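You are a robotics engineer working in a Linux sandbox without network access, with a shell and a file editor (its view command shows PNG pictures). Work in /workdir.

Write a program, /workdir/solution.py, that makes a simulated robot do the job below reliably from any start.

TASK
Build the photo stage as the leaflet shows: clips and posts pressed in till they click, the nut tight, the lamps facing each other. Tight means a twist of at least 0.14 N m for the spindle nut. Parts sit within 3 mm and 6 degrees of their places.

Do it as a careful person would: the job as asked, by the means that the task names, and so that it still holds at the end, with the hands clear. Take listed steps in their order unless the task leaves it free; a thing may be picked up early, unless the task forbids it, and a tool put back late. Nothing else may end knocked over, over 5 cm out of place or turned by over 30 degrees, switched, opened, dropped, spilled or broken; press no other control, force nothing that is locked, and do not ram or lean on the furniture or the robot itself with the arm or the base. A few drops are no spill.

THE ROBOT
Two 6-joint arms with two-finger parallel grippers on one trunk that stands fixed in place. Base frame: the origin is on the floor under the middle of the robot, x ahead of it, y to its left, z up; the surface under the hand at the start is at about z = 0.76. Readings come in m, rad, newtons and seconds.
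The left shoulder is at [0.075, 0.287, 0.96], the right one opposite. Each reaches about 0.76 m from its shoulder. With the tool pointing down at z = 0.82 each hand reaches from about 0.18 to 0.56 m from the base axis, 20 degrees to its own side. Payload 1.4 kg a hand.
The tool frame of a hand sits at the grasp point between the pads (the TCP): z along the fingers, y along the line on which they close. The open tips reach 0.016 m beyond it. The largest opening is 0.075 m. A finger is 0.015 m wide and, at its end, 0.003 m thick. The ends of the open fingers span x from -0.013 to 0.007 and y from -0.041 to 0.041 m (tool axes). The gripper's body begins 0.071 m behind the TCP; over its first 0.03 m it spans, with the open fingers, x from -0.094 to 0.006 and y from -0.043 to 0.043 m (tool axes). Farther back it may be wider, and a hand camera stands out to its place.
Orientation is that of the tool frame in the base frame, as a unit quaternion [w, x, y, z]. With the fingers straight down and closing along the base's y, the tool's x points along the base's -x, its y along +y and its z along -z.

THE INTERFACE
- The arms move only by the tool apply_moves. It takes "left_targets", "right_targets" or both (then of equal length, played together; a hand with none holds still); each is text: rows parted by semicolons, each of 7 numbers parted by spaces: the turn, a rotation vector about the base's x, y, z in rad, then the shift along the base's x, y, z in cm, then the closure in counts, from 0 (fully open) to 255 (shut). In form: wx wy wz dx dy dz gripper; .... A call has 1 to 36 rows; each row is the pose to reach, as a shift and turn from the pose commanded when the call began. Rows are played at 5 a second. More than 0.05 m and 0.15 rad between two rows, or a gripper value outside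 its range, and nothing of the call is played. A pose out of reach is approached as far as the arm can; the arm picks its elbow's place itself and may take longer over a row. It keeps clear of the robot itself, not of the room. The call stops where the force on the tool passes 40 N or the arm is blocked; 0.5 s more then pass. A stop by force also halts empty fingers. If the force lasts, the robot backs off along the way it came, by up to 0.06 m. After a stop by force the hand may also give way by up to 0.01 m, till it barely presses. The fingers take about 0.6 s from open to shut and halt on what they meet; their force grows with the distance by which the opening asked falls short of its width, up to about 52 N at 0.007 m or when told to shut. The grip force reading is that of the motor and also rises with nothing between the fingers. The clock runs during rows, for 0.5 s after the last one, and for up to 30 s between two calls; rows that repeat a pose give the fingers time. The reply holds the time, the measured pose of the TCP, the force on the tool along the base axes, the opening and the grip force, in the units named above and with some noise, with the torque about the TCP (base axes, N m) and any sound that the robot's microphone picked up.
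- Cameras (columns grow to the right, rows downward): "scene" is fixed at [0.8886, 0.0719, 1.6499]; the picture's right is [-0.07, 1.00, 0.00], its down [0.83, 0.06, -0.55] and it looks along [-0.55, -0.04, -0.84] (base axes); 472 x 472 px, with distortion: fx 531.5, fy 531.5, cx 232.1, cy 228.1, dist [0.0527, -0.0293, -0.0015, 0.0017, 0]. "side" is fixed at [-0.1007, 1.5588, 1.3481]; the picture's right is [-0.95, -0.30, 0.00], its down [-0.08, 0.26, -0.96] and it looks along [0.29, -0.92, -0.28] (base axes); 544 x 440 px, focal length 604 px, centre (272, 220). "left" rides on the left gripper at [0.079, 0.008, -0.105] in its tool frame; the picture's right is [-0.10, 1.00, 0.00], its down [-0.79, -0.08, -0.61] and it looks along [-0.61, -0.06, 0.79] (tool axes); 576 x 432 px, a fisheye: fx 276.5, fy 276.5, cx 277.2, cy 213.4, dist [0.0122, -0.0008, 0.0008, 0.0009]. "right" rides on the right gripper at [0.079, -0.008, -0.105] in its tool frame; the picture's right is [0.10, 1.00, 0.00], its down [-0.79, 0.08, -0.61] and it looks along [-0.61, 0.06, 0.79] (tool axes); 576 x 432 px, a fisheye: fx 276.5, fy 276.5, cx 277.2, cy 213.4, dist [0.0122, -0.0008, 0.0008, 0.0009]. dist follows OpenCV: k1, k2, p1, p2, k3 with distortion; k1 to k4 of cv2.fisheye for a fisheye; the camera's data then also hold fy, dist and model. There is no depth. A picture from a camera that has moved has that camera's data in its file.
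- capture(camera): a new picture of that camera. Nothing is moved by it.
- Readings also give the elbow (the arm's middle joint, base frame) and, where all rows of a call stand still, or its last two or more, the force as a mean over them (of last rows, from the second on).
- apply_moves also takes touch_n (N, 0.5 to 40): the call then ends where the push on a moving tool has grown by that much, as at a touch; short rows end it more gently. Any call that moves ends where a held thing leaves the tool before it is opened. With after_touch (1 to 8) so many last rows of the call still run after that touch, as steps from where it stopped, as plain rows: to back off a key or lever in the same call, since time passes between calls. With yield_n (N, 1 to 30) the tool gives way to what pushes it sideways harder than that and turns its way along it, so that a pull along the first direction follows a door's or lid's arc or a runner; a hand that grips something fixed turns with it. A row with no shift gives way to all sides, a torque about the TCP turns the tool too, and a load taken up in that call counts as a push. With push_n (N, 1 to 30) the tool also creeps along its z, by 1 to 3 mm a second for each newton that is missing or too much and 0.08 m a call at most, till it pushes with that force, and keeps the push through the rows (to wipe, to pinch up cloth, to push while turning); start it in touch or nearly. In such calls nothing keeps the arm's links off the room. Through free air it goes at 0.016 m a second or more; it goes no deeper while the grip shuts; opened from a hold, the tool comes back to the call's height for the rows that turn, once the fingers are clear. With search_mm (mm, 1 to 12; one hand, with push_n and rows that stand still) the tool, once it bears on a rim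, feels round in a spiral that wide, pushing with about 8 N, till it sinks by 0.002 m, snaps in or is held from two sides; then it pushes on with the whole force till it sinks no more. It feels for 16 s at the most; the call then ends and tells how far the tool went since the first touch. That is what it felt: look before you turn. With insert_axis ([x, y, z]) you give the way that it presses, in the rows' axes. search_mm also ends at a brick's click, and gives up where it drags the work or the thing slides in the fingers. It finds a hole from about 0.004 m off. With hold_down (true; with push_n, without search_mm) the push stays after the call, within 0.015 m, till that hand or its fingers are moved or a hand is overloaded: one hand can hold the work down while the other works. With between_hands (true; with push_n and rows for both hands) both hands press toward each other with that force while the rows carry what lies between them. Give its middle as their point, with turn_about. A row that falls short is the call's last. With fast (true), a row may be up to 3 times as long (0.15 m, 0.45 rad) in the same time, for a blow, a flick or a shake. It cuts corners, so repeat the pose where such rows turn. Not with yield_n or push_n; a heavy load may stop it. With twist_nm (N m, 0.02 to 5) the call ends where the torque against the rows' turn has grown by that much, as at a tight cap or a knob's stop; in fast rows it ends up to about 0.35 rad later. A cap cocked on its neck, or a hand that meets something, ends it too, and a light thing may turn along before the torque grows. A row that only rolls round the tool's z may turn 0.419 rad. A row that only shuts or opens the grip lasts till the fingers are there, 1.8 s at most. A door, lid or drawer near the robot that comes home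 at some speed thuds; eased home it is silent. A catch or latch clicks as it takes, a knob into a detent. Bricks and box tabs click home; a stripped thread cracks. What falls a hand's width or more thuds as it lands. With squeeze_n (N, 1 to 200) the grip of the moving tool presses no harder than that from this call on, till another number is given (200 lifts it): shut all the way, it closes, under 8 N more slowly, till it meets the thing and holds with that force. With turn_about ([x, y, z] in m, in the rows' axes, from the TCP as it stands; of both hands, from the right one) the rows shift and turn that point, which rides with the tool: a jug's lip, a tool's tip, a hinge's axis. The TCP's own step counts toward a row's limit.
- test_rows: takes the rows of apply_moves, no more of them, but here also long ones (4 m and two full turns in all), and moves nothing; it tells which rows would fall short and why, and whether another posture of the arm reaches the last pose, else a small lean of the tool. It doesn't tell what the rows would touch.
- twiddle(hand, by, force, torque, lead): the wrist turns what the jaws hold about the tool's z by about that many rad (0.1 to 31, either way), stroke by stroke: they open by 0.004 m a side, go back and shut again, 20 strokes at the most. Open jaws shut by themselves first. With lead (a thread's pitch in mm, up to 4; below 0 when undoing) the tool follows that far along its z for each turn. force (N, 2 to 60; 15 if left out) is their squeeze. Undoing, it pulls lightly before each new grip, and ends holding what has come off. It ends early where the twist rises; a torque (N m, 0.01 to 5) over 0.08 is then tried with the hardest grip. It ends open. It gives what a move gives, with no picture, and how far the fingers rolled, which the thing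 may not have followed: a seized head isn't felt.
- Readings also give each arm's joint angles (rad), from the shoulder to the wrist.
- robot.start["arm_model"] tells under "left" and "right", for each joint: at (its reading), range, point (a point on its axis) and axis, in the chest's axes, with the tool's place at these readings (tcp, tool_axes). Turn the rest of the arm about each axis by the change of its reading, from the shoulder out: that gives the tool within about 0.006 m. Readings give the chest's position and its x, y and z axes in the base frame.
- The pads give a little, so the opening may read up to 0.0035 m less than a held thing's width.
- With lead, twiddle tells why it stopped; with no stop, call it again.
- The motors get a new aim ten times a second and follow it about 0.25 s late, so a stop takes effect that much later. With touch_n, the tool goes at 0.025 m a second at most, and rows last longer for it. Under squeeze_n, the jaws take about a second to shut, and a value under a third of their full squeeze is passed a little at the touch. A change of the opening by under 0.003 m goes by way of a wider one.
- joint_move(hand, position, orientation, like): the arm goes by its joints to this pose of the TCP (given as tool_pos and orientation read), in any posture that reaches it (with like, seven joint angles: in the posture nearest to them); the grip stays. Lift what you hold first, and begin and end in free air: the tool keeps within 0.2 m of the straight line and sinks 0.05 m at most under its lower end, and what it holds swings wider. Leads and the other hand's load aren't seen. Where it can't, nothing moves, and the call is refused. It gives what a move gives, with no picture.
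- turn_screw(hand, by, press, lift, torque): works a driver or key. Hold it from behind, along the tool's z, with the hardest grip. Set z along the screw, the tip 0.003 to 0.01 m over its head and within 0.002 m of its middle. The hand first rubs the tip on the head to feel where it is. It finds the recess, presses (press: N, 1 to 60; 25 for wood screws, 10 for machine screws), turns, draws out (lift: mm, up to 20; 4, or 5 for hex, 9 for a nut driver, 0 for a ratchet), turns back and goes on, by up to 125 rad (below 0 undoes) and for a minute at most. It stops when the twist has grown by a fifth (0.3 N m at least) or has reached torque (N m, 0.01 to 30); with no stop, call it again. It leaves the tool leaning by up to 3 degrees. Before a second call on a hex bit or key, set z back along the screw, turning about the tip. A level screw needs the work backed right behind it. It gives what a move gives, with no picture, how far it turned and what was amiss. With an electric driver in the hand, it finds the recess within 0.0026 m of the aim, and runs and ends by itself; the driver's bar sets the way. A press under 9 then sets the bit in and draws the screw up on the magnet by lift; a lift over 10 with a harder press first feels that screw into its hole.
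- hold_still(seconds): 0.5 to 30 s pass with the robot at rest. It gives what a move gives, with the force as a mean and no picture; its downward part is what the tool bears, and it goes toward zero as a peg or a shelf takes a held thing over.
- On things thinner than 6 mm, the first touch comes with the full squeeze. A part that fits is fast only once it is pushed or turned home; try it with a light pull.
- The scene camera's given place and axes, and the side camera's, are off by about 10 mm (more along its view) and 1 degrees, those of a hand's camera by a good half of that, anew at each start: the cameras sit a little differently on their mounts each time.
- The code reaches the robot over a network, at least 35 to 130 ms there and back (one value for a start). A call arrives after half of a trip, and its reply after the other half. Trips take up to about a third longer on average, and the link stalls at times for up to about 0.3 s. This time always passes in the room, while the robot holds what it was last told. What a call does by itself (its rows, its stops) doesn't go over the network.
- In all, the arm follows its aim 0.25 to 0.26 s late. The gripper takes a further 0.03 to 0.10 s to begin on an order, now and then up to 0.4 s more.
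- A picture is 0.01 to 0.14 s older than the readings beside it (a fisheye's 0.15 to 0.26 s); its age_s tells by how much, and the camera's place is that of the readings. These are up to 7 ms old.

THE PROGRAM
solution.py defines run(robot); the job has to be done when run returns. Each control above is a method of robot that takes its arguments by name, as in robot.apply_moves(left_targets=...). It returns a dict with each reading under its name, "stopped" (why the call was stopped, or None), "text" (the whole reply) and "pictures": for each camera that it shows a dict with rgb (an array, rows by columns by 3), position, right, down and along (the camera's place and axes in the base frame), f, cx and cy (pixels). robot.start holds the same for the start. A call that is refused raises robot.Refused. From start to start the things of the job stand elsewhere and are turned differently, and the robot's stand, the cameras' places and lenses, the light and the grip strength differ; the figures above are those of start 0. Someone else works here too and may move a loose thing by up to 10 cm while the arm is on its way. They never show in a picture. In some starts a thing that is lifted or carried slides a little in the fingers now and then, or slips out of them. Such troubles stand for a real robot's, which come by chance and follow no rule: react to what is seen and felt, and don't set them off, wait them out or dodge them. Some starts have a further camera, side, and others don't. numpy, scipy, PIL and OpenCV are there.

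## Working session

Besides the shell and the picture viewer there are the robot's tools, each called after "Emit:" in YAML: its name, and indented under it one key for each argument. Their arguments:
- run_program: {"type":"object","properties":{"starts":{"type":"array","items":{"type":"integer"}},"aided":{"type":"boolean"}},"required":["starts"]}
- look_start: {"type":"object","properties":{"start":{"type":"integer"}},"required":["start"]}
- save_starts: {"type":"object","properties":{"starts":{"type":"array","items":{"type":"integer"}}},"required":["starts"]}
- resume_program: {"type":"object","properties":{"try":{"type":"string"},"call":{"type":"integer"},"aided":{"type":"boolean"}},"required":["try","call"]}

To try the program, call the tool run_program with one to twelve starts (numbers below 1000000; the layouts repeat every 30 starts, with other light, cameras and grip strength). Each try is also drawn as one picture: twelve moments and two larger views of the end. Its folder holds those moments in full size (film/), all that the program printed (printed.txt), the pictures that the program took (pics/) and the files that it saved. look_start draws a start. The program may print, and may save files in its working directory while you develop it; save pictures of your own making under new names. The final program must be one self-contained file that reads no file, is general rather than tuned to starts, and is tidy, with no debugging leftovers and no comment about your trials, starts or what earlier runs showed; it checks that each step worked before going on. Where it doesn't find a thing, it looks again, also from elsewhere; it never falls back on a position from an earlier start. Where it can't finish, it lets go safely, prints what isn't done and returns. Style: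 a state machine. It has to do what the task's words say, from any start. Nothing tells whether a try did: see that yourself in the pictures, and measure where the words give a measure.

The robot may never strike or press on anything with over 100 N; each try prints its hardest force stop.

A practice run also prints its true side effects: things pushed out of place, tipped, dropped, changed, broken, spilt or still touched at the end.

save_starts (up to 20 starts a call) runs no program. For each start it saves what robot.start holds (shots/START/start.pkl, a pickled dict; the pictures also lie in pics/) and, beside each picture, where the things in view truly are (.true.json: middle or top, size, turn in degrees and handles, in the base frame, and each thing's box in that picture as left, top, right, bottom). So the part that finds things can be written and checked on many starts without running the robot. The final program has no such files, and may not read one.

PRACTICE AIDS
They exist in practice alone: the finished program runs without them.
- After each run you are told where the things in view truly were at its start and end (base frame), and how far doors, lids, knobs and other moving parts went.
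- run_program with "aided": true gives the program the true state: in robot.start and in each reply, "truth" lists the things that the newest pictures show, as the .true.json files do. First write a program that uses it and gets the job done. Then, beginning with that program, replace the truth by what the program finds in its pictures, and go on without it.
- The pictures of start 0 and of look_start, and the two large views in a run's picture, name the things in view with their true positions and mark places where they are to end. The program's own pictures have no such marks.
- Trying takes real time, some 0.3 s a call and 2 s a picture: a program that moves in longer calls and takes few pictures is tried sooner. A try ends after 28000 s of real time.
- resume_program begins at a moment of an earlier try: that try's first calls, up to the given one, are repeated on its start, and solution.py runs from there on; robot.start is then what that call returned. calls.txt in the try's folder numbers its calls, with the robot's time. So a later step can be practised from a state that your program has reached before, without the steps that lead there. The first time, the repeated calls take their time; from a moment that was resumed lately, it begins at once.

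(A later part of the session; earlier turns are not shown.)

```bash
cd /workdir; cat src/kin.py src/cam.py src/parts.py
```

```text
import collections
import copy
import functools
import itertools

import numpy as np
import cv2
from scipy.spatial import ConvexHull
from scipy.spatial.distance import cdist
from scipy.spatial.transform import Rotation

HANDS = ('left', 'right')
SIDE = {'left': 1.0, 'right': -1.0}
OTHER = {'left': 'right', 'right': 'left'}
UP = np.array([0.0, 0.0, 1.0])
DOWN = np.diag([-1.0, 1.0, -1.0])


# ---------------------------------------------------------------- geometry

def rot(v):
    return cv2.Rodrigues(np.asarray(v, float))[0]


def rotvec(R):
    v = np.array([R[2, 1] - R[1, 2], R[0, 2] - R[2, 0], R[1, 0] - R[0, 1]]) / 2
    sin, cos = np.sqrt(v @ v), (R[0, 0] + R[1, 1] + R[2, 2] - 1) / 2
    if cos < -0.9:
        return Rotation.from_matrix(R).as_rotvec()
    return v * (np.arctan2(sin, cos) / sin if sin > 1e-9 else 1.0)


def rx(a):
    c, s = np.cos(a), np.sin(a)
    return np.array([[1, 0, 0], [0, c, -s], [0, s, c]])


def ry(a):
    c, s = np.cos(a), np.sin(a)
    return np.array([[c, 0, s], [0, 1, 0], [-s, 0, c]])


def rz(a):
    c, s = np.cos(a), np.sin(a)
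    return np.array([[c, -s, 0], [s, c, 0], [0, 0, 1]])


def pose(R=None, p=(0, 0, 0)):
    T = np.eye(4)
    if R is not None:
        T[:3, :3] = R
    T[:3, 3] = p
    return T


def inv(T):
    return pose(T[:3, :3].T, -T[:3, :3].T @ T[:3, 3])


def apply(T, pts):
    return np.asarray(pts, float) @ T[:3, :3].T + T[:3, 3]


def shifted(T, d):
    return pose(T[:3, :3], T[:3, 3] + d)


def unit(v):
    v = np.asarray(v, float)
    return v / (np.linalg.norm(v, axis=-1, keepdims=True) + 1e-12)


def wrap(a, period=2 * np.pi):
    return (a + period / 2) % period - period / 2


def gap(A, B):
    """Distance and angle between two poses."""
    return np.linalg.norm(A[:3, 3] - B[:3, 3]), np.linalg.norm(rotvec(A[:3, :3] @ B[:3, :3].T))


def nudged(T, e):
    """A pose turned about its own origin by e[:3] and shifted by e[3:]."""
    return pose(rot(e[:3]) @ T[:3, :3], T[:3, 3] + e[3:])


def offset(A, B):
    """The nudge that takes pose B to pose A."""
    return np.r_[rotvec(A[:3, :3] @ B[:3, :3].T), A[:3, 3] - B[:3, 3]]


def spread(tilt, turn, level, height):
    """A covariance of nudges from standard deviations in degrees and mm."""
    return np.diag(np.r_[np.radians([tilt, tilt, turn]), np.array([level, level, height]) / 1000] ** 2)


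def about(cov, lever):
    """A covariance of nudges about some point, as seen at another that lies by the lever from it."""
    A = np.eye(6)
    A[3:, :3] = np.cross(np.eye(3), lever).T
    return A @ cov @ A.T


def heading_of(T):
    return np.arctan2(T[1, 0], T[0, 0])


def between(A, B, s):
    return pose(rot(s * rotvec(B[:3, :3] @ A[:3, :3].T)) @ A[:3, :3], (1 - s) * A[:3, 3] + s * B[:3, 3])


# ---------------------------------------------------------------- arm kinematics
# Joint angles are kept as turns about the base's own axes, the same for both arms:
# shoulder yaw, three pitches, wrist swing, wrist roll.

UPPER, FORE, FORE_RISE = 0.264, np.hypot(0.245, 0.06), np.arctan2(0.06, 0.245)
WRIST_DROP, TCP_AT = 0.074, np.array([0.044, 0.0, 0.1663])
Q_LOW = np.array([-2.5, -1.53, 0.035, -1.535, -1.535, -2.059])
Q_HIGH = np.array([2.5, 2.05, 3.05, 1.535, 1.535, 2.059])


def shoulder(hand):
    return np.array([0.06, 0.3 * SIDE[hand], 0.96])


def joints_of(hand, read):
    s = SIDE[hand]
    return np.array([-s * read[0], read[1], read[3], read[4], s * (read[5] - np.pi / 2), s * read[6]])


def chain(hand, q):
    """Points on the joint axes, the axes and the tool pose."""
    R1 = rz(q[0])
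    p1 = shoulder(hand)
    p2 = p1 + 0.02 * R1[:, 0]
    p3 = p2 + R1 @ ry(q[1]) @ [0, 0, UPPER]
    p4 = p3 + R1 @ ry(q[1] + q[2] - np.pi / 2 - FORE_RISE) @ [FORE, 0, 0]
    R4 = R1 @ ry(q[1] + q[2] + q[3] - np.pi)
    p5 = p4 - WRIST_DROP * R4[:, 2]
    R5 = R4 @ rx(q[4])
    R = R5 @ rz(q[5]) @ DOWN
    points = np.array([p1, p2, p3, p4, p5, p5])
    axes = np.array([UP, R1[:, 1], R1[:, 1], R1[:, 1], R4[:, 0], R5[:, 2]])
    return points, axes, pose(R, p5 + R @ TCP_AT)


def forward(hand, q):
    return chain(hand, q)[2]


def jacobian(hand, q, at=None):
    """Turn and shift of the tool (or of a point that rides with it) for each joint."""
    points, axes, T = chain(hand, q)
    return np.vstack([axes.T, np.cross(axes, (T[:3, 3] if at is None else at) - points).T])


def weight_torque(hand, q):
    """Roughly what the links' weight does to each joint, in N m."""
    P, axes, T = chain(hand, q)
    links = [(1, 1.2, (P[1] + P[2]) / 2), (2, 1.0, (P[2] + P[3]) / 2), (3, 0.45, (P[3] + P[4]) / 2),
             (5, 1.0, apply(T, [-0.035, 0, -0.1]))]
    return sum(9.81 * mass * (np.arange(6) <= last) * (axes * np.cross(UP, centre - P)).sum(1)
               for last, mass, centre in links)


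def inverse(hand, T):
    """Joint angles for a tool pose, or None where the arm is too short."""
    w = T[:3, 3] - T[:3, :3] @ TCP_AT - shoulder(hand)
    yaw = np.arctan2(w[1], w[0])
    M = rz(-yaw) @ T[:3, :3] @ DOWN
    swing = -np.arcsin(np.clip(M[1, 2], -1, 1))
    pitch, roll = np.arctan2(M[0, 2], M[2, 2]), np.arctan2(M[1, 0], M[1, 1])
    r = np.hypot(w[0], w[1]) + WRIST_DROP * np.sin(pitch) - 0.02
    z = w[2] + WRIST_DROP * np.cos(pitch)
    c = (r * r + z * z - UPPER ** 2 - FORE ** 2) / (2 * UPPER * FORE)
    if abs(c) > 1:
        return None
    bend = np.arccos(c)
    q2 = np.arctan2(r, z) - np.arctan2(FORE * np.sin(bend), UPPER + FORE * c)
    q3 = bend + FORE_RISE
    return np.array([yaw, q2, q3, wrap(pitch + np.pi - q2 - q3), swing, roll])


def leeway(q):
    """How far (rad) the arm is from its joint ends and from being stretched out."""
    if q is None:
        return -1.0
    return min((q - Q_LOW).min(), (Q_HIGH - q).min(), 0.5 * (q[2] - FORE_RISE - 0.15))


def read_pose(reply, hand):
    w, x, y, z = reply[hand + '_orientation']
    return pose(Rotation.from_quat([x, y, z, w]).as_matrix(), reply[hand + '_tool_pos'])


def tool_pose(p, heading, lean):
    """Fingers down with their back to the heading, then leant out along it."""
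    return pose(rz(heading) @ ry(-lean) @ DOWN, p)


# ---------------------------------------------------------------- pictures

class View:
    """A picture with its lens; T is the camera's pose (x right, y down, z along)."""

    def __init__(self, pic):
        self.rgb = np.asarray(pic['rgb'])
        self.h, self.w = self.rgb.shape[:2]
        u, _, vt = np.linalg.svd(np.array([pic['right'], pic['down'], pic['along']], float).T)
        self.T = pose(u @ vt, pic['position'])
        self.f = np.array([pic['f'], pic.get('fy', pic['f'])], float)
        self.c = np.array([pic['cx'], pic['cy']], float)
        self.fisheye = pic.get('model') == 'fisheye'
        self.k = np.array(pic.get('dist', np.zeros(5)), float)
        self.img, self.tints = self.rgb.astype(np.float32), {}

    def lens(self, P):
        """Pixels of points given in the camera's own frame."""
        if self.fisheye:
            r = np.hypot(P[..., 0], P[..., 1]) + 1e-12
            a = np.arctan2(r, P[..., 2])
            k, a2 = self.k, a * a
            s = a * (1 + a2 * (k[0] + a2 * (k[1] + a2 * (k[2] + a2 * k[3])))) / r
            return P[..., :2] * s[..., None] * self.f + self.c
        xy = np.clip(P[..., :2] / np.maximum(P[..., 2:], 1e-3), -1.3, 1.3)
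        x, y, k = xy[..., 0], xy[..., 1], self.k
        r2 = x * x + y * y
        s = 1 + r2 * (k[0] + r2 * (k[1] + r2 * k[4]))
        xd = x * s + 2 * k[2] * x * y + k[3] * (r2 + 2 * x * x)
        yd = y * s + 2 * k[3] * x * y + k[2] * (r2 + 2 * y * y)
        return np.stack([xd, yd], -1) * self.f + self.c

    def project(self, P, T=None):
        return self.lens(apply(inv(self.T if T is None else T), P))

    def bearing(self, uv):
        """Unit rays of pixels in the camera's own frame."""
        xy = (np.asarray(uv, float) - self.c) / self.f
        if self.fisheye:
            d = np.linalg.norm(xy, axis=-1) + 1e-12
            a, k = d, self.k
            for _ in range(4):
                a2 = a * a
                a = d / (1 + a2 * (k[0] + a2 * (k[1] + a2 * (k[2] + a2 * k[3]))))
            return np.concatenate([xy * (np.sin(a) / d)[..., None], np.cos(a)[..., None]], -1)
        P = np.concatenate([xy, np.ones_like(xy[..., :1])], -1)
        for _ in range(4):
            P[..., :2] += xy - (self.lens(P) - self.c) / self.f
        return unit(P)

    def on_level(self, uv, z, T):
        d = self.bearing(uv) @ T[:3, :3].T
        return T[:3, 3] + d * ((z - T[2, 3]) / np.minimum(d[..., 2:], -1e-3))

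    def inside(self, uv, border=3):
        ok = (uv[..., 0] > border) & (uv[..., 0] < self.w - 1 - border)
        ok &= (uv[..., 1] > border) & (uv[..., 1] < self.h - 1 - border)
        if self.fisheye:
            ok &= np.linalg.norm(uv - self.c, axis=-1) < 282 - border
        return ok

    def sample(self, uv, img=None):
        uv = np.asarray(uv, np.float32)
        flat = uv.reshape(-1, 1, 2) if uv.ndim != 3 else uv
        out = cv2.remap(self.img if img is None else img, flat, None, cv2.INTER_LINEAR,
                        borderMode=cv2.BORDER_REPLICATE)
        return out.reshape(uv.shape[:-1] + out.shape[2:])


# ---------------------------------------------------------------- the gripper

@functools.lru_cache(None)
def finger_solids(width):
    """The fingers and the gripper's body in the tool frame; the width is in mm."""
    side = [(6.3, 0, 16), (-6, 0, 16), (6.3, 2.6, 16), (-6, 2.6, 16), (6.3, 8.5, -14), (6.3, 2, -50),
            (6.3, 25, -50), (6.3, 26, -70), (6.3, 4, -70), (-75, 4, -62), (-75, 20, -70)]
    fingers = [Hull('finger', [(x, s * (width / 2 + y), z) for x, y, z in side]) for s in (-1, 1)]
    return fingers + [box('finger', (-94, 8), (-46, 46), (-170, -68), drawn=False)]


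class FingerOutline(Outline):
    """The edges of the fingers, which the hand's own camera always sees from the same side."""
    EDGES = [((-15.9, 0, 4), (-46.1, 1.93, -30), 1, 16), ((6.2, 3.14, 13), (6.05, 5.94, -2), -1, 9),
             ((6.33, 8.57, -14), (6.3, 21.14, -44), -1, 18), ((6.3, 1, 15.65), (6.3, 2, 15.65), -1, 3)]

    def __init__(self, view, cam, width, T, others=()):
        P, D = [], []
        for s in (-1, 1):
            for a, b, way, n in self.EDGES:
                a, b = (np.array(v) / 1000 * [1, s, 1] + [0, s * width / 2, 0] for v in (a, b))
                P.append(np.linspace(a, b, n))
                D.append(np.tile(unit(b - a) * way * s, (n, 1)))
        self.P, self.D = np.concatenate(P), np.concatenate(D)
        self.axis, self.weight = np.tile(unit([1, 1, 1]), (len(self.P), 1)), np.ones(len(self.P))
        self.view, self.cam, self.side = view, cam, np.zeros(len(self.P))


# ---------------------------------------------------------------- the kit
# Shapes are in mm. A part's frame lies in the middle of its underside, z up; a lamp shines along its x.
# The frames of the base and the board lie in the middle of their tops, x to the back, y to the left.

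TABLE, BOARD, BASE_TOP = 0.760, 0.766, 0.788
SPINDLE = (-12, 0)
POST_SOCKETS = ((-45, 100), (-45, -100))
CLIP_SOCKETS = ((65.7, 55.9), (65.7, -55.9))


def base_solids():
    solids = [box('plate', (-84.5, 84.5), (-119.2, 119.2), (-22, 0)), Disc('steel', 3.8, 0, 36.6, SPINDLE)]
    for (px, py), (x, y) in zip(POST_SOCKETS, CLIP_SOCKETS):
        solids += [Disc('white', 9.36, 0, 0.05, (px, py)), Disc('black', 5.18, 0, 0.1, (px, py)),
                   box('white', (x - 9.69, x + 9.69), (y - 12.48, y + 12.48), (0, 0.05)),
                   box('black', (x - 5.05, x + 5.05), (y - 8.29, y + 8.29), (0, 0.1))]
    return solids


def board_solids():
    leaflet = [(x, y, z) for y in (-220, 220) for x, z in ((245, -6), (385, 260), (400, -6))]
    return [box('board', (-160, 160), (-320, 320), (-6, 0)), box('wood', (8, 62), (-293, -165), (0, 14)),
            box('wood', (90, 134), (-308, -150), (0, 16)), box('wood', (-35, 145), (279, 307), (0, 16)),
            Hull('white', leaflet)]


def clip_solids():
    jaws = [prism('yellow', [(1.84 * s, 16.8), (10 * s, 16.8), (10 * s, 34), (3.7 * s, 34), (1.84 * s, 28)], (-12, 12))
            for s in (-1, 1)]
    return [box('yellow', (-12, 12), (-10, 10), (11, 16.8)), box('yellow', (-8, 8), (-5, 5), (0, 11))] + jaws


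def lamp_solids():
    solids = [box('slate', (-18, 11), (-23, 23), (0, 36)), box('slate', (11, 18), (-23, 23), (0, 2.9)),
              box('lens', (11, 11.1), (-15, 15), (5, 33.2)), Disc('black', 4.28, -0.05, 0)]
    for s in (-1, 1):
        solids += [box('slate', (11, 16.15), (20.1 * s, 23 * s), (2.9, 36)),
                   box('slate', (16.15, 18), (14.6 * s, 23 * s), (2.9, 36))]
    return solids


def filter_solids(paint):
    return [box(paint, (-1.65, 1.65), (-19.1, 19.1), (0, 37.4)), box(paint, (-4.83, 4.83), (-18.7, 18.7), (37.4, 51))]


class Hold:
    """Where pads may go on a part: the point between them, the axis they close along and the width there,
    how far beyond the TCP that point lies, the lowest level for a fingertip, and a cost."""

    def __init__(self, point, axis, width, depth=8, floor=None, cost=0.0):
        self.point, self.axis, self.cost = np.array(point) / 1000, axis, cost
        self.width, self.depth, self.floor = width / 1000, depth / 1000, None if floor is None else floor / 1000


class Kind:
    """A sort of thing: its shape, in how many turns about z it is the same, its holds, and the ways it can lie."""

    def __init__(self, solids, turns=1, holds=(), rests=()):
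        self.solids, self.holds, self.round = solids, holds, turns > 4
        self.turns = [pose(rz(2 * np.pi * i / turns)) for i in range(turns)]
        self.skin = skin(solids)
        self.middle = (self.skin.min(0) + self.skin.max(0)) / 2
        self.size = np.linalg.norm(self.skin - self.middle, axis=1).max()
        self.rests = [pose(R, -R @ self.middle * [1, 1, 0] - UP * (self.skin @ R[2]).min()) for R in rests]


UPRIGHT, ON_SIDE, ON_FACE, ON_HEAD = np.eye(3), rx(np.pi / 2), ry(np.pi / 2), rx(np.pi)
FILTER_HOLDS = [Hold((0, 0, 45), 'x', 9.66, 9), Hold((0, 0, 45), 'y', 37.4, 9, cost=0.3),
                Hold((0, 11, 45), 'x', 9.66, 10, cost=0.5), Hold((0, -11, 45), 'x', 9.66, 10, cost=0.5),
                Hold((0, 0, 14), 'y', 38.2, 14, cost=1.0)]
KINDS = {
    'base': Kind(base_solids()),
    'board': Kind(board_solids()),
    'ring': Kind([Disc('steel', 26, 0, 10), Disc('blue', 21.2, 10, 10.03), Disc('white', 12.1, 10, 10.06),
                  Disc('black', 4.9, 10, 10.09)], 24, [Hold((0, 0, 0), 'y', 52, 12.5, 0.3)], [UPRIGHT]),
    'platter': Kind([Disc('white', 60, 0, 5), Disc('white', 18, 5, 17), Disc('black', 4.45, 17, 17.05)], 24,
                    [Hold((0, 0, 0), 'y', 36, 12, 5.3)], [UPRIGHT]),
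    'nut': Kind([Disc('brass', 13, 0, 12), Disc('bore', 4.5, 12, 12.05)], 24, [Hold((0, 0, 0), 'y', 26, 12, 0.3)],
                [UPRIGHT]),
    'plinth': Kind([Disc('red', 27, 0, 33), Disc('black', 18.4, -0.05, 0)], 24, [Hold((0, 0, 20), 'y', 54, 7)],
                   [UPRIGHT, ON_HEAD]),
    'post': Kind([Disc('steel', 7, 13, 73.3), Disc('steel', 5, 0, 13), Disc('steel', 3.9, 73.3, 85)], 24,
                 [Hold((0, 0, 50), 'y', 14, 6), Hold((0, 0, 65), 'y', 14, 7, cost=0.2),
                  Hold((0, 0, 35), 'y', 14, 7, cost=0.1), Hold((0, 0, 43), 'y', 14, 14, cost=1.0)], [ON_FACE]),
    'clip': Kind(clip_solids(), 2,
                 [Hold((0, 0, 26), 'x', 24, 8), Hold((0, 0, 26), 'y', 20, 8, cost=0.2),
                  Hold((0, 0, 27), 'x', 24, 12, cost=0.4), Hold((0, 0, 27), 'y', 20, 12, cost=0.5),
                  Hold((0, 0, 16), 'x', 24, 12, cost=0.6), Hold((0, 0, 16), 'y', 20, 12, cost=0.6),
                  Hold((0, 0, 17), 'z', 34, 12, cost=0.9)], [UPRIGHT, ON_SIDE, ON_FACE, ON_HEAD]),
    'lamp': Kind(lamp_solids(), 1, [Hold((-2, 0, 21), 'y', 46, 6), Hold((-4, 0, 18), 'z', 36, 8, cost=1.0),
                                    Hold((0, 17, 22), 'x', 36, 7, cost=1.0), Hold((0, -17, 22), 'x', 36, 7, cost=1.0)],
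                 [UPRIGHT, ON_SIDE, ON_SIDE.T, ON_FACE, ON_FACE.T, ON_HEAD]),
    'orange': Kind(filter_solids('orange'), 2, FILTER_HOLDS, [ry(1.49)]),
    'blue': Kind(filter_solids('blue'), 2, FILTER_HOLDS, [ry(1.49)]),
    'backdrop': Kind([box('green', (-85, 85), (-1.5, 1.5), (0, 120))], 2,
                     [Hold((x, 0, 103), 'y', 3, 4, cost=abs(x) / 100) for x in (0, -35, 35, -68, 68)]),
}
```

```bash
cd /workdir; cat src/fit.py src/arm.py
```

```text
# ---------------------------------------------------------------- shapes and their outlines

# name: (usual colour, direction in colour space that tells it from an unknown ground)
PAINTS = {
    'white': ((215, 208, 195), (1, 1, 1)), 'black': ((12, 10, 8), (-1, -1, -1)),
    'finger': ((38, 34, 30), (-1, -1, -1)), 'plate': ((85, 82, 80), None),
    'steel': ((140, 135, 128), None), 'slate': ((55, 56, 62), None), 'wood': ((170, 125, 75), None),
    'yellow': ((190, 155, 20), (1, 1, -2)), 'brass': ((150, 115, 40), (1, 0.6, -1.6)),
    'red': ((175, 35, 25), (2, -1, -1)), 'orange': ((215, 100, 20), (1, -0.2, -0.8)),
    'blue': ((40, 75, 160), (-1, -0.3, 1.3)), 'green': ((30, 95, 35), (-1, 2, -1)),
    'lens': ((150, 125, 75), None), 'board': ((105, 103, 98), None), 'bore': ((90, 70, 30), None),
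}
# name: (lowest hue, highest hue, least saturation)
TINTS = {'yellow': (39, 60, 0.5), 'brass': (33, 54, 0.35), 'wood': (24, 43, 0.28), 'orange': (15, 35, 0.62),
         'red': (-10, 14, 0.48), 'blue': (200, 240, 0.24), 'green': (90, 150, 0.33)}
PAINT_NAMES = list(PAINTS)
PAINT_RGB = np.array([p[0] for p in PAINTS.values()], float)
BORE = PAINT_NAMES.index('bore')
PAINT_AXIS = unit([p[1] or (0, 0, 0) for p in PAINTS.values()])


class Hull:
    """A convex solid; lengths are given in mm."""

    def __init__(self, paint, corners, edges=()):
        self.paint = PAINT_NAMES.index(paint)
        self.corners = np.array(corners, float) / 1000
        self.planes = np.unique(ConvexHull(self.corners).equations.round(7), axis=0)
        self.edges = edges
        self.middle = (self.corners.min(0) + self.corners.max(0)) / 2
        self.size = np.linalg.norm(self.corners - self.middle, axis=1).max()
        self.thick = np.ptp(self.corners, axis=0).min() > 0.0005

    def hit(self, o, d):
        n, off = self.planes[:, :3], self.planes[:, 3]
        slope = d @ n.T
        t = -(o @ n.T + off) / np.where(np.abs(slope) < 1e-12, 1e-12, slope)
        enter = np.where(slope < 0, t, -np.inf)
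        near, far = enter.max(1), np.where(slope >= 0, t, np.inf).min(1)
        return np.where((near < far) & (near > 0), near, np.inf), n[enter.argmax(1)]

    def lines(self, eye, step):
        return [segment(self.corners[a], self.corners[b], step) for a, b in self.edges]

    def depth(self, P):
        return (P @ self.planes[:, :3].T + self.planes[:, 3]).max(-1)


class Disc:
    """An upright cylinder; lengths are given in mm."""

    def __init__(self, paint, r, z0, z1, at=(0, 0)):
        self.paint = PAINT_NAMES.index(paint)
        self.r, self.z0, self.z1, self.at = r / 1000, z0 / 1000, z1 / 1000, np.array(at) / 1000
        self.middle = np.r_[self.at, (self.z0 + self.z1) / 2]
        self.size = np.hypot(self.r, (self.z1 - self.z0) / 2)
        self.thick = self.z1 - self.z0 > 0.0005

    def hit(self, o, d):
        c = o[:2] - self.at
        a, b = (d[:, :2] ** 2).sum(1) + 1e-12, d[:, :2] @ c
        disc = b * b - a * (c @ c - self.r ** 2)
        root = np.sqrt(np.maximum(disc, 0))
        dz = np.where(np.abs(d[:, 2]) < 1e-12, 1e-12, d[:, 2])
        t0, t1 = (self.z0 - o[2]) / dz, (self.z1 - o[2]) / dz
        wall, cap = (-b - root) / a, np.minimum(t0, t1)
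        near, far = np.maximum(wall, cap), np.minimum((-b + root) / a, np.maximum(t0, t1))
        n = np.zeros_like(d)
        n[:, :2] = (c + d[:, :2] * near[:, None]) / self.r * (wall > cap)[:, None]
        n[:, 2] = -np.sign(dz) * (wall <= cap)
        return np.where((disc > 0) & (near < far) & (near > 0), near, np.inf), n

    def lines(self, eye, step):
        a = np.linspace(0, 2 * np.pi, max(12, int(2 * np.pi * self.r / step)), endpoint=False)
        ring, along = np.c_[np.cos(a), np.sin(a), 0 * a], np.c_[-np.sin(a), np.cos(a), 0 * a]
        out = [(ring * self.r + np.r_[self.at, self.z1], along)]
        if self.z1 - self.z0 > 0.001:
            out.append((ring * self.r + np.r_[self.at, self.z0], along))
            c = eye[:2] - self.at
            if np.linalg.norm(c) > self.r:
                for s in (-1, 1):
                    b = np.arctan2(c[1], c[0]) + s * np.arccos(self.r / np.linalg.norm(c))
                    p = self.at + self.r * np.array([np.cos(b), np.sin(b)])
                    out.append(segment(np.r_[p, self.z0], np.r_[p, self.z1], step))
        return out

    def depth(self, P):
        side = np.linalg.norm(P[..., :2] - self.at, axis=-1) - self.r
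        return np.maximum(side, np.maximum(self.z0 - P[..., 2], P[..., 2] - self.z1))


def segment(a, b, step):
    length = np.linalg.norm(b - a)
    n = int(length / step + 0.3)
    s = (np.arange(n) + 1.0) / (n + 1)
    return a + s[:, None] * (b - a), np.tile((b - a) / length, (n, 1))


def box(paint, xs, ys, zs, drawn=True):
    corners = [(x, y, z) for z in zs for y in ys for x in xs]
    edges = [(a, a + k) for a in range(8) for k in (1, 2, 4) if not a & k]
    thin = [k for k, v in zip((1, 2, 4), (xs, ys, zs)) if abs(v[1] - v[0]) < 1]
    edges = [(a, b) for a, b in edges if all(a & b & k for k in thin)]
    return Hull(paint, corners, edges if drawn else ())


def prism(paint, profile, xs):
    """A convex profile in y and z, drawn out along x."""
    n = len(profile)
    edges = [(i + k, (i + 1) % n + k) for i in range(n) for k in (0, n)] + [(i, i + n) for i in range(n)]
    return Hull(paint, [(x, y, z) for x in xs for y, z in profile], edges)


def skin(solids):
    """Points along the edges of a shape."""
    P = [line[0] for s in solids if s.thick for line in s.lines(np.array([1.0, 0, 0]), 0.006)]
    return np.concatenate(P + [s.corners for s in solids if isinstance(s, Hull)])


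def cast(bodies, eye, rays):
    """Distance, paint, normal and body of what the rays meet first; a body is (solids, pose)."""
    n = len(rays)
    dist, paint, normal, which = np.full(n, np.inf), np.full(n, -1), np.zeros((n, 3)), np.full(n, -1)
    for i, (solids, T) in enumerate(bodies):
        o, d = apply(inv(T), eye), rays @ T[:3, :3]
        for s in solids:
            c = s.middle - o
            near = np.flatnonzero(c @ c - (d @ c) ** 2 < s.size ** 2)
            if len(near):
                t, nrm = s.hit(o, d[near])
                first = t < dist[near]
                k = near[first]
                dist[k], paint[k], normal[k], which[k] = t[first], s.paint, nrm[first] @ T[:3, :3].T, i
    return dist, paint, normal, which


class Outline:
    """Points on the edges of a shape that a camera sees, and the colour step to be expected at each."""

    def __init__(self, view, cam, solids, T, others=(), spacing=2.5, limit=420):
        eye = apply(inv(T), cam[:3, 3])
        step = spacing * max(np.linalg.norm(eye - solids[0].middle), 0.06) / view.f[0]
        lines = [line for s in solids for line in s.lines(eye, step)]
        self.P, self.D = (np.concatenate([line[i] for line in lines]) for i in (0, 1))
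        self.axis = np.zeros_like(self.P)
        self.weight, self.side = np.ones(len(self.P)), np.zeros(len(self.P))
        self.view, self.cam, self.paint = view, cam, PAINT_NAMES[solids[0].paint]
        self.keep(view.inside(self.at(T)[0], 5))
        if not len(self.P):
            return
        uv, n = self.at(T)
        reach = np.linalg.norm(self.P - eye, axis=1)
        offsets = np.array([-0.4, 0.4, -2.5, 2.5])[:, None, None]
        rays = view.bearing((uv + offsets * n).reshape(-1, 2)) @ cam[:3, :3].T
        dist, paint, normal, which = (v.reshape((4, len(uv)) + v.shape[1:])
                                      for v in cast([(solids, T)] + list(others), cam[:3, 3], rays))
        seen = (dist[:2].min(0) > reach - 0.0045) & (which[:2] == 0).any(0)
        seen &= ~((which[2:] > 0) & (dist[2:] < reach - 0.002)).any(0)
        turn = (normal[0] * normal[1]).sum(1)
        with np.errstate(invalid='ignore'):
            crease = (paint[0] == paint[1]) & ((turn < 0.6) | (np.abs(dist[0] - dist[1]) > 0.005) & (turn < 0.9))
        a, b = paint[0], paint[1]
        both = (a >= 0) & (b >= 0)
        contrast = PAINT_RGB[b] - PAINT_RGB[a]
        lone = PAINT_AXIS[b] * (b >= 0)[:, None] - PAINT_AXIS[a] * (a >= 0)[:, None]
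        sure = both & (np.linalg.norm(contrast, axis=1) > 110)
        vague = (a == BORE) | (b == BORE)
        self.axis = np.where(sure[:, None], unit(contrast), unit(lone)) * ~vague[:, None]
        self.weight = np.where(crease | vague, 0.4, 1.0)
        if self.paint in TINTS:
            self.side = np.diff(1.0 * (paint[2:] == solids[0].paint), axis=0)[0] * ~vague
        self.keep(seen & (crease | (a != b)))
        if len(self.P) > limit:
            self.keep(np.linspace(0, len(self.P) - 1, limit).astype(int))

    def keep(self, k):
        self.P, self.D, self.axis, self.weight, self.side = (v[k] for v in (self.P, self.D, self.axis, self.weight, self.side))

    def at(self, T):
        """Pixels and picture normals of the points."""
        M = inv(self.cam) @ T
        uv = self.view.lens(apply(M, self.P))
        d = unit(self.view.lens(apply(M, self.P + 1e-4 * self.D)) - uv)
        return uv, np.c_[-d[:, 1], d[:, 0]]

    def slopes(self, T):
        """Pixel shifts for a turn about the shape's origin and for a shift."""
        uv = self.at(T)[0]
        return np.stack([(self.view.project(apply(nudged(T, e), self.P), self.cam) - uv) / 1e-5
                         for e in np.eye(6) * 1e-5], -1)

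    def strength(self, g):
        """How well colour gradients (..., point, colour) agree with the expected steps."""
        signed = np.abs(self.axis).sum(1) > 0
        return np.where(signed, (g * self.axis).sum(-1), 0.8 * np.linalg.norm(g, axis=-1))

    def filling(self, at, n):
        """How well the shape's colour lies within the points (..., point, pixel) and not beyond them, up to 1."""
        if not self.side.any():
            return 0.0
        inner, outer = (self.view.sample(at + k * n, tint(self.view, self.paint)) for k in (2.5, -2.5))
        return (inner - outer) @ self.side / np.abs(self.side).sum()


def tint(view, paint):
    """How much each pixel is of a paint's colour, from 0 to 1."""
    if paint not in view.tints:
        hue, sat, level = cv2.split(cv2.cvtColor(cv2.GaussianBlur(view.img, (0, 0), 0.7) / 255, cv2.COLOR_RGB2HSV))
        if paint == 'white':
            parts = (0.38 - sat) / 0.1, (level / np.percentile(level, 98) - 0.62) / 0.15
        elif paint == 'grey':
            parts = (0.45 - sat) / 0.12, (0.95 - level / np.percentile(level, 98)) / 0.15
        else:
            low, high, least = TINTS[paint]
            parts = (((high - low) / 2 - np.abs(wrap(hue - (low + high) / 2, 360))) / 5 + 0.5,
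                     (sat - least) / 0.15 + 0.5, (level - 0.08) / 0.08)
        view.tints[paint] = np.prod(np.clip(parts, 0, 1), axis=0).astype(np.float32)
    return view.tints[paint]


def gradients(view):
    if not hasattr(view, 'slope'):
        smooth = cv2.GaussianBlur(view.img, (0, 0), 0.8)
        level = cv2.GaussianBlur(view.img.max(2), (0, 0), 2.0)[..., None] + 20
        view.slope = [cv2.Sobel(smooth, cv2.CV_32F, dx, 1 - dx) / (8 * level) for dx in (1, 0)]
    return view.slope


def edge_score(s):
    return np.maximum(s / (np.abs(s) + 0.05), -0.2)


def sweep(line, T, cov, tries=2500):
    """The pose within the spread at which the outline lies best on the picture's edges, and its score."""
    few = copy.copy(line)
    few.keep(np.linspace(0, len(line.P) - 1, min(len(line.P), 140)).astype(int))
    uv, n = few.at(T)
    J = few.slopes(T)
    w, V = np.linalg.eigh(cov)
    root = V * np.sqrt(np.maximum(w, 0))
    A = J @ root
    w, V = np.linalg.eigh(np.einsum('nia,nib->ab', A, A) / len(uv))
    pixels, V = np.sqrt(np.maximum(w[::-1][:4], 1e-9)), V[:, ::-1][:, :4]
    pitch = 1.3
    while np.prod(2 * np.floor(2.5 * pixels / pitch) + 1) > tries:
        pitch *= 1.08
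    axes = [np.arange(-k, k + 1) * pitch / p for p, k in zip(pixels, np.floor(2.5 * pixels / pitch))]
    grid = np.stack(np.meshgrid(*axes), -1).reshape(-1, 4)
    steps = grid @ (root @ V).T
    at = uv + np.einsum('nia,ka->kni', J, steps)
    gx, gy = (line.view.sample(at, g) for g in gradients(line.view))
    score = edge_score(few.strength(gx * n[:, :1] + gy * n[:, 1:])) @ few.weight / few.weight.sum()
    score += 0.7 * few.filling(at, n)
    best = np.argmax(score - 0.006 * (grid ** 2).sum(1))
    return nudged(T, steps[best]), score[best]


def find_edges(line, T, reach):
    """Along each normal: the offset of the nearest fitting edge, and its strength."""
    uv, n = line.at(T)
    t = np.arange(-reach - 2.0, reach + 2.01, 0.5)
    at = uv + t[:, None, None] * n
    side = np.c_[n[:, 1], -n[:, 0]] * 0.8
    profile = sum(line.view.sample(at + k * side) for k in (-1, 0, 1)) / 3
    g = (profile[3:-1] - profile[1:-3]) * 0.34 + (profile[4:] - profile[:-4]) * 0.33
    s = line.strength(g) / (profile.max(2).mean(0) + 20)
    t = t[2:-2]
    peak = (s[1:-1] >= s[:-2]) & (s[1:-1] > s[2:])
    k = 1 + np.argmax(np.where(peak, s[1:-1], 0) * np.exp(-0.5 * (t[1:-1, None] / (0.7 * reach)) ** 2), axis=0)
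    i = np.arange(len(uv))
    a, b, c = s[k - 1, i], s[k, i], s[k + 1, i]
    found = peak[k - 1, i] & (b > 0.012)
    return t[k] + np.clip(0.25 * (a - c) / np.minimum(a - 2 * b + c, -1e-9), -0.5, 0.5), b * found


class Match:
    """A fitted pose, the information that the picture gave on it, and how well the outline is borne out."""

    def __init__(self, T, info=None, quality=0.0, count=0, score=0.0, line=None):
        self.T, self.quality, self.count, self.score, self.line = T, quality, count, score, line
        self.info = np.zeros((6, 6)) if info is None else info
        self.pull = np.zeros(6)


def fit(view, cam, solids, T0, cov, others=(), start=None, search=True, outline=Outline):
    """Fits a shape's outline to a picture, beginning at T0 with the spread cov."""
    T = T0 if start is None else start
    prior = np.linalg.inv(cov + 1e-12 * np.eye(6))
    line = outline(view, cam, solids, T, others)
    if len(line.P) < 10:
        return Match(T)
    if search:
        T = sweep(line, T, cov)[0]
    for i, reach in enumerate((4, 3, 3, 2, 2, 2)):
        if i in (0, 3):
            line = outline(view, cam, solids, T, others)
            if len(line.P) < 10:
                return Match(T)
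        d, s = find_edges(line, T, reach)
        J = np.einsum('ni,nia->na', line.at(T)[1], line.slopes(T))
        base = line.weight * np.minimum(s / 0.08, 1) / 0.35 ** 2 / np.sqrt(max(1, len(d) / 12))
        e, away = np.zeros(6), offset(T, T0)
        for _ in range(5):
            w = base / (1 + ((d - J @ e) / (0.3 * reach)) ** 2) ** 2
            info = (J * w[:, None]).T @ J
            e = np.linalg.solve(info + prior, J.T @ (w * d) - prior @ away)
        T = nudged(T, e)
    left = d - J @ e
    good = (s > 0.02) & (np.abs(left) < 1.0)
    match = Match(T, info, good @ line.weight / line.weight.sum(), int(good.sum()),
                  (edge_score(s) * np.exp(-0.5 * (left / 0.8) ** 2)) @ line.weight / line.weight.sum(), line)
    match.score += 0.7 * line.filling(*line.at(T))
    match.pull = J.T @ (w * left) + info @ offset(T, T0)
    return match


# ---------------------------------------------------------------- driving a soft arm
# A joint moves only once its aim leads it by its friction, which grows with its load.
# Tables of friction hold the lead (rad) for turning ahead, then for turning back.

FRICTION = np.array([[7, 6, 6, 19, 16, 15.5], [7.3, 9, 8, 18, 16.5, 15.5]]) / 1000
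FRICTION_PER_NM = np.array([[0, 1.9, 1.9, 3, 0, 0], [0, 2.7, 2.7, 8, 0, 0]]) / 1000
STIFFNESS = np.array([80.0, 80.0, 80.0, 10.0, 10.0, 10.0])
EASY = np.array([0.7, 0.0, 0.0, 0.6, 0.7, 0.7])
OPENING = 0.075


class Trouble(Exception):
    """A step that did not work out."""


class Arm:
    """Sends joint aims as rows, and leads each joint by as much as its friction holds it back."""

    def __init__(self, robot, hand):
        self.robot, self.hand = robot, hand
        self.friction = FRICTION.copy()
        self.grip, self.aim, self.sure, self.heard, self.mate = 0, None, False, [], None
        self.read(robot.start, True)

    def band(self, q):
        return self.friction + FRICTION_PER_NM * np.abs(weight_torque(self.hand, q))

    def read(self, reply, stopped=False):
        """Takes in the readings; a stop sets the commanded pose to about where the hand is."""
        hand = self.hand
        q = joints_of(hand, reply[hand + '_joint angles'])
        weights = np.r_[[0.4] * 3, [4.0] * 3][:, None]
        J = jacobian(hand, q) * weights
        miss = offset(read_pose(reply, hand), forward(hand, q)) * weights[:, 0]
        self.q = q + np.linalg.solve(J.T @ J + np.eye(6), J.T @ miss)
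        if stopped:
            self.aim, self.sure = self.q, False
        self.width = reply[hand + '_width']
        self.reply = reply
        lag, (ahead, back) = self.aim - self.q, self.band(self.q)
        self.play = np.clip(lag / np.array([0.005, 0.025, 0.02, 0.02, 0.012, 0.012]), -1, 1)
        self.strain = lag - np.clip(lag, -1.2 * back, 1.2 * ahead)
        self.load = weight_torque(hand, self.q) - STIFFNESS * self.strain

    def anchor(self):
        """Makes the commanded pose known by going to the present pose in free air."""
        T = forward(self.hand, self.q)
        x, y, z, w = Rotation.from_matrix(T[:3, :3]).as_quat()
        reply = self.robot.joint_move(hand=self.hand, position=T[:3, 3].tolist(), orientation=[w, x, y, z])
        self.aim, self.sure = self.q, True
        self.read(reply)

    def send(self, aims, grip=None, **options):
        """Plays joint aims, one a row; tells whether they ran to their end."""
        self.grip = self.grip if grip is None else grip
        steps, last = [], self.aim
        for aim in aims:
            aim = np.clip(aim, Q_LOW, Q_HIGH)
            aim[2] = max(aim[2], FORE_RISE + 0.1)
            far, turn = gap(forward(self.hand, last), forward(self.hand, aim))
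            n = int(max(far / 0.04, turn / 0.13)) + 1
            steps += [last + (aim - last) * (i + 1) / n for i in range(n)]
            last = aim
        for i in range(0, len(steps), 36):
            start = forward(self.hand, self.aim)
            rows = [offset(forward(self.hand, q), start) * [1, 1, 1, 100, 100, 100] for q in steps[i:i + 36]]
            text = ';'.join(' '.join('%.6f' % v for v in row) + ' %d' % self.grip for row in rows)
            reply = self.robot.apply_moves(**{self.hand + '_targets': text}, **options)
            whole = not reply['stopped'] and not any('out of reach' in key for key in reply)
            self.aim = steps[i:i + 36][-1]
            self.heard += [reply['heard']] if reply.get('heard') else []
            self.read(reply, not whole)
            self.mate.read(reply, not whole)
            if not whole:
                return False
        return True

    def lead(self, goals):
        """The aims that bring the joints through these angles."""
        at, aim, aims = self.q, self.aim - self.strain, []
        for goal in goals:
            moves, (ahead, back) = np.abs(goal - at) > 0.0006, self.band(goal)
            aim = np.where(moves, goal + np.where(goal > at, ahead, -back), aim)
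            at = np.where(moves, goal, at)
            aims.append(aim)
        return aims

    def note_friction(self, side, joints, gain):
        """Learns from the lag at which joints have come to rest."""
        lag = (self.aim - self.q) * (1 - 2 * side)
        self.friction[side] += gain * joints * np.clip(lag - self.band(self.q)[side], -0.008, 0.008)
        self.friction = np.clip(self.friction, FRICTION - [0.004, *[0.008] * 5], FRICTION + 0.008)

    def follow(self, goals, grip=None):
        """Goes through joint angles in free air."""
        way, aims = goals[-1] - ([self.q] + goals)[max(0, len(goals) - 5)], self.lead(goals)
        if not self.send(aims + aims[-1:], grip):
            return False
        for side in (0, 1):
            self.note_friction(side, way * (1 - 2 * side) > 0.012, 0.15)
        return True

    def easy_aim(self, q):
        """The aim at which the joints rest at q well within their friction, their play always to the same side."""
        ahead, back = self.band(q)
        return q + (ahead - back) / 2 + EASY * (ahead + back) / 2

    def ease(self):
        """Takes all strain off the joints."""
        n = 2 + int(np.abs(self.strain).max() / 0.04)
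        goal = self.easy_aim(self.q)
        return self.send([self.aim + (goal - self.aim) * (i + 1) / n for i in range(n)])

    def swing(self, goal, joints):
        """Brings some joints to their goals with a short run-up, always from the same side; the others rest."""
        goal = np.where(joints, goal, self.q)
        (ahead, back), rest = self.band(goal), self.easy_aim(goal)
        run = np.array([0.006, 0.008, 0.008, 0.012, 0.012, 0.012])
        start = np.minimum(goal - run, self.q)
        first = np.where(start < self.q, start - back, self.aim)
        aims = [first, first] + [goal + ahead - (goal - start) * s for s in (0.8, 0.35, 0.08, 0, 0)]
        if not self.send([np.where(joints, aim, rest) for aim in aims]):
            return False
        self.note_friction(0, joints, 0.25)
        return self.send([self.easy_aim(self.q)])

    def dip(self, angle, pace):
        """Turns the shoulder's pitch alone, which takes the hand down (or up) on an arc."""
        ahead, back = self.band(self.q)[:, 1]
        n = int(abs(angle) / pace) + 2
        aims = np.tile(self.aim, (n + 2, 1))
        aims[:, 1] = self.q[1] + (ahead if angle > 0 else -back) + angle * np.minimum(np.arange(n + 2) / n, 1)
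        return self.send(list(aims))

    def rest(self, rows=2):
        return self.send([self.aim] * rows)

    def open_to(self, width):
        self.send([self.aim] * 2, counts(width))

    def shut(self, force):
        self.send([self.aim] * 6, 255, squeeze_n=force)


def counts(width):
    return int(round(255 * np.clip(1 - width / OPENING, 0, 1)))
```

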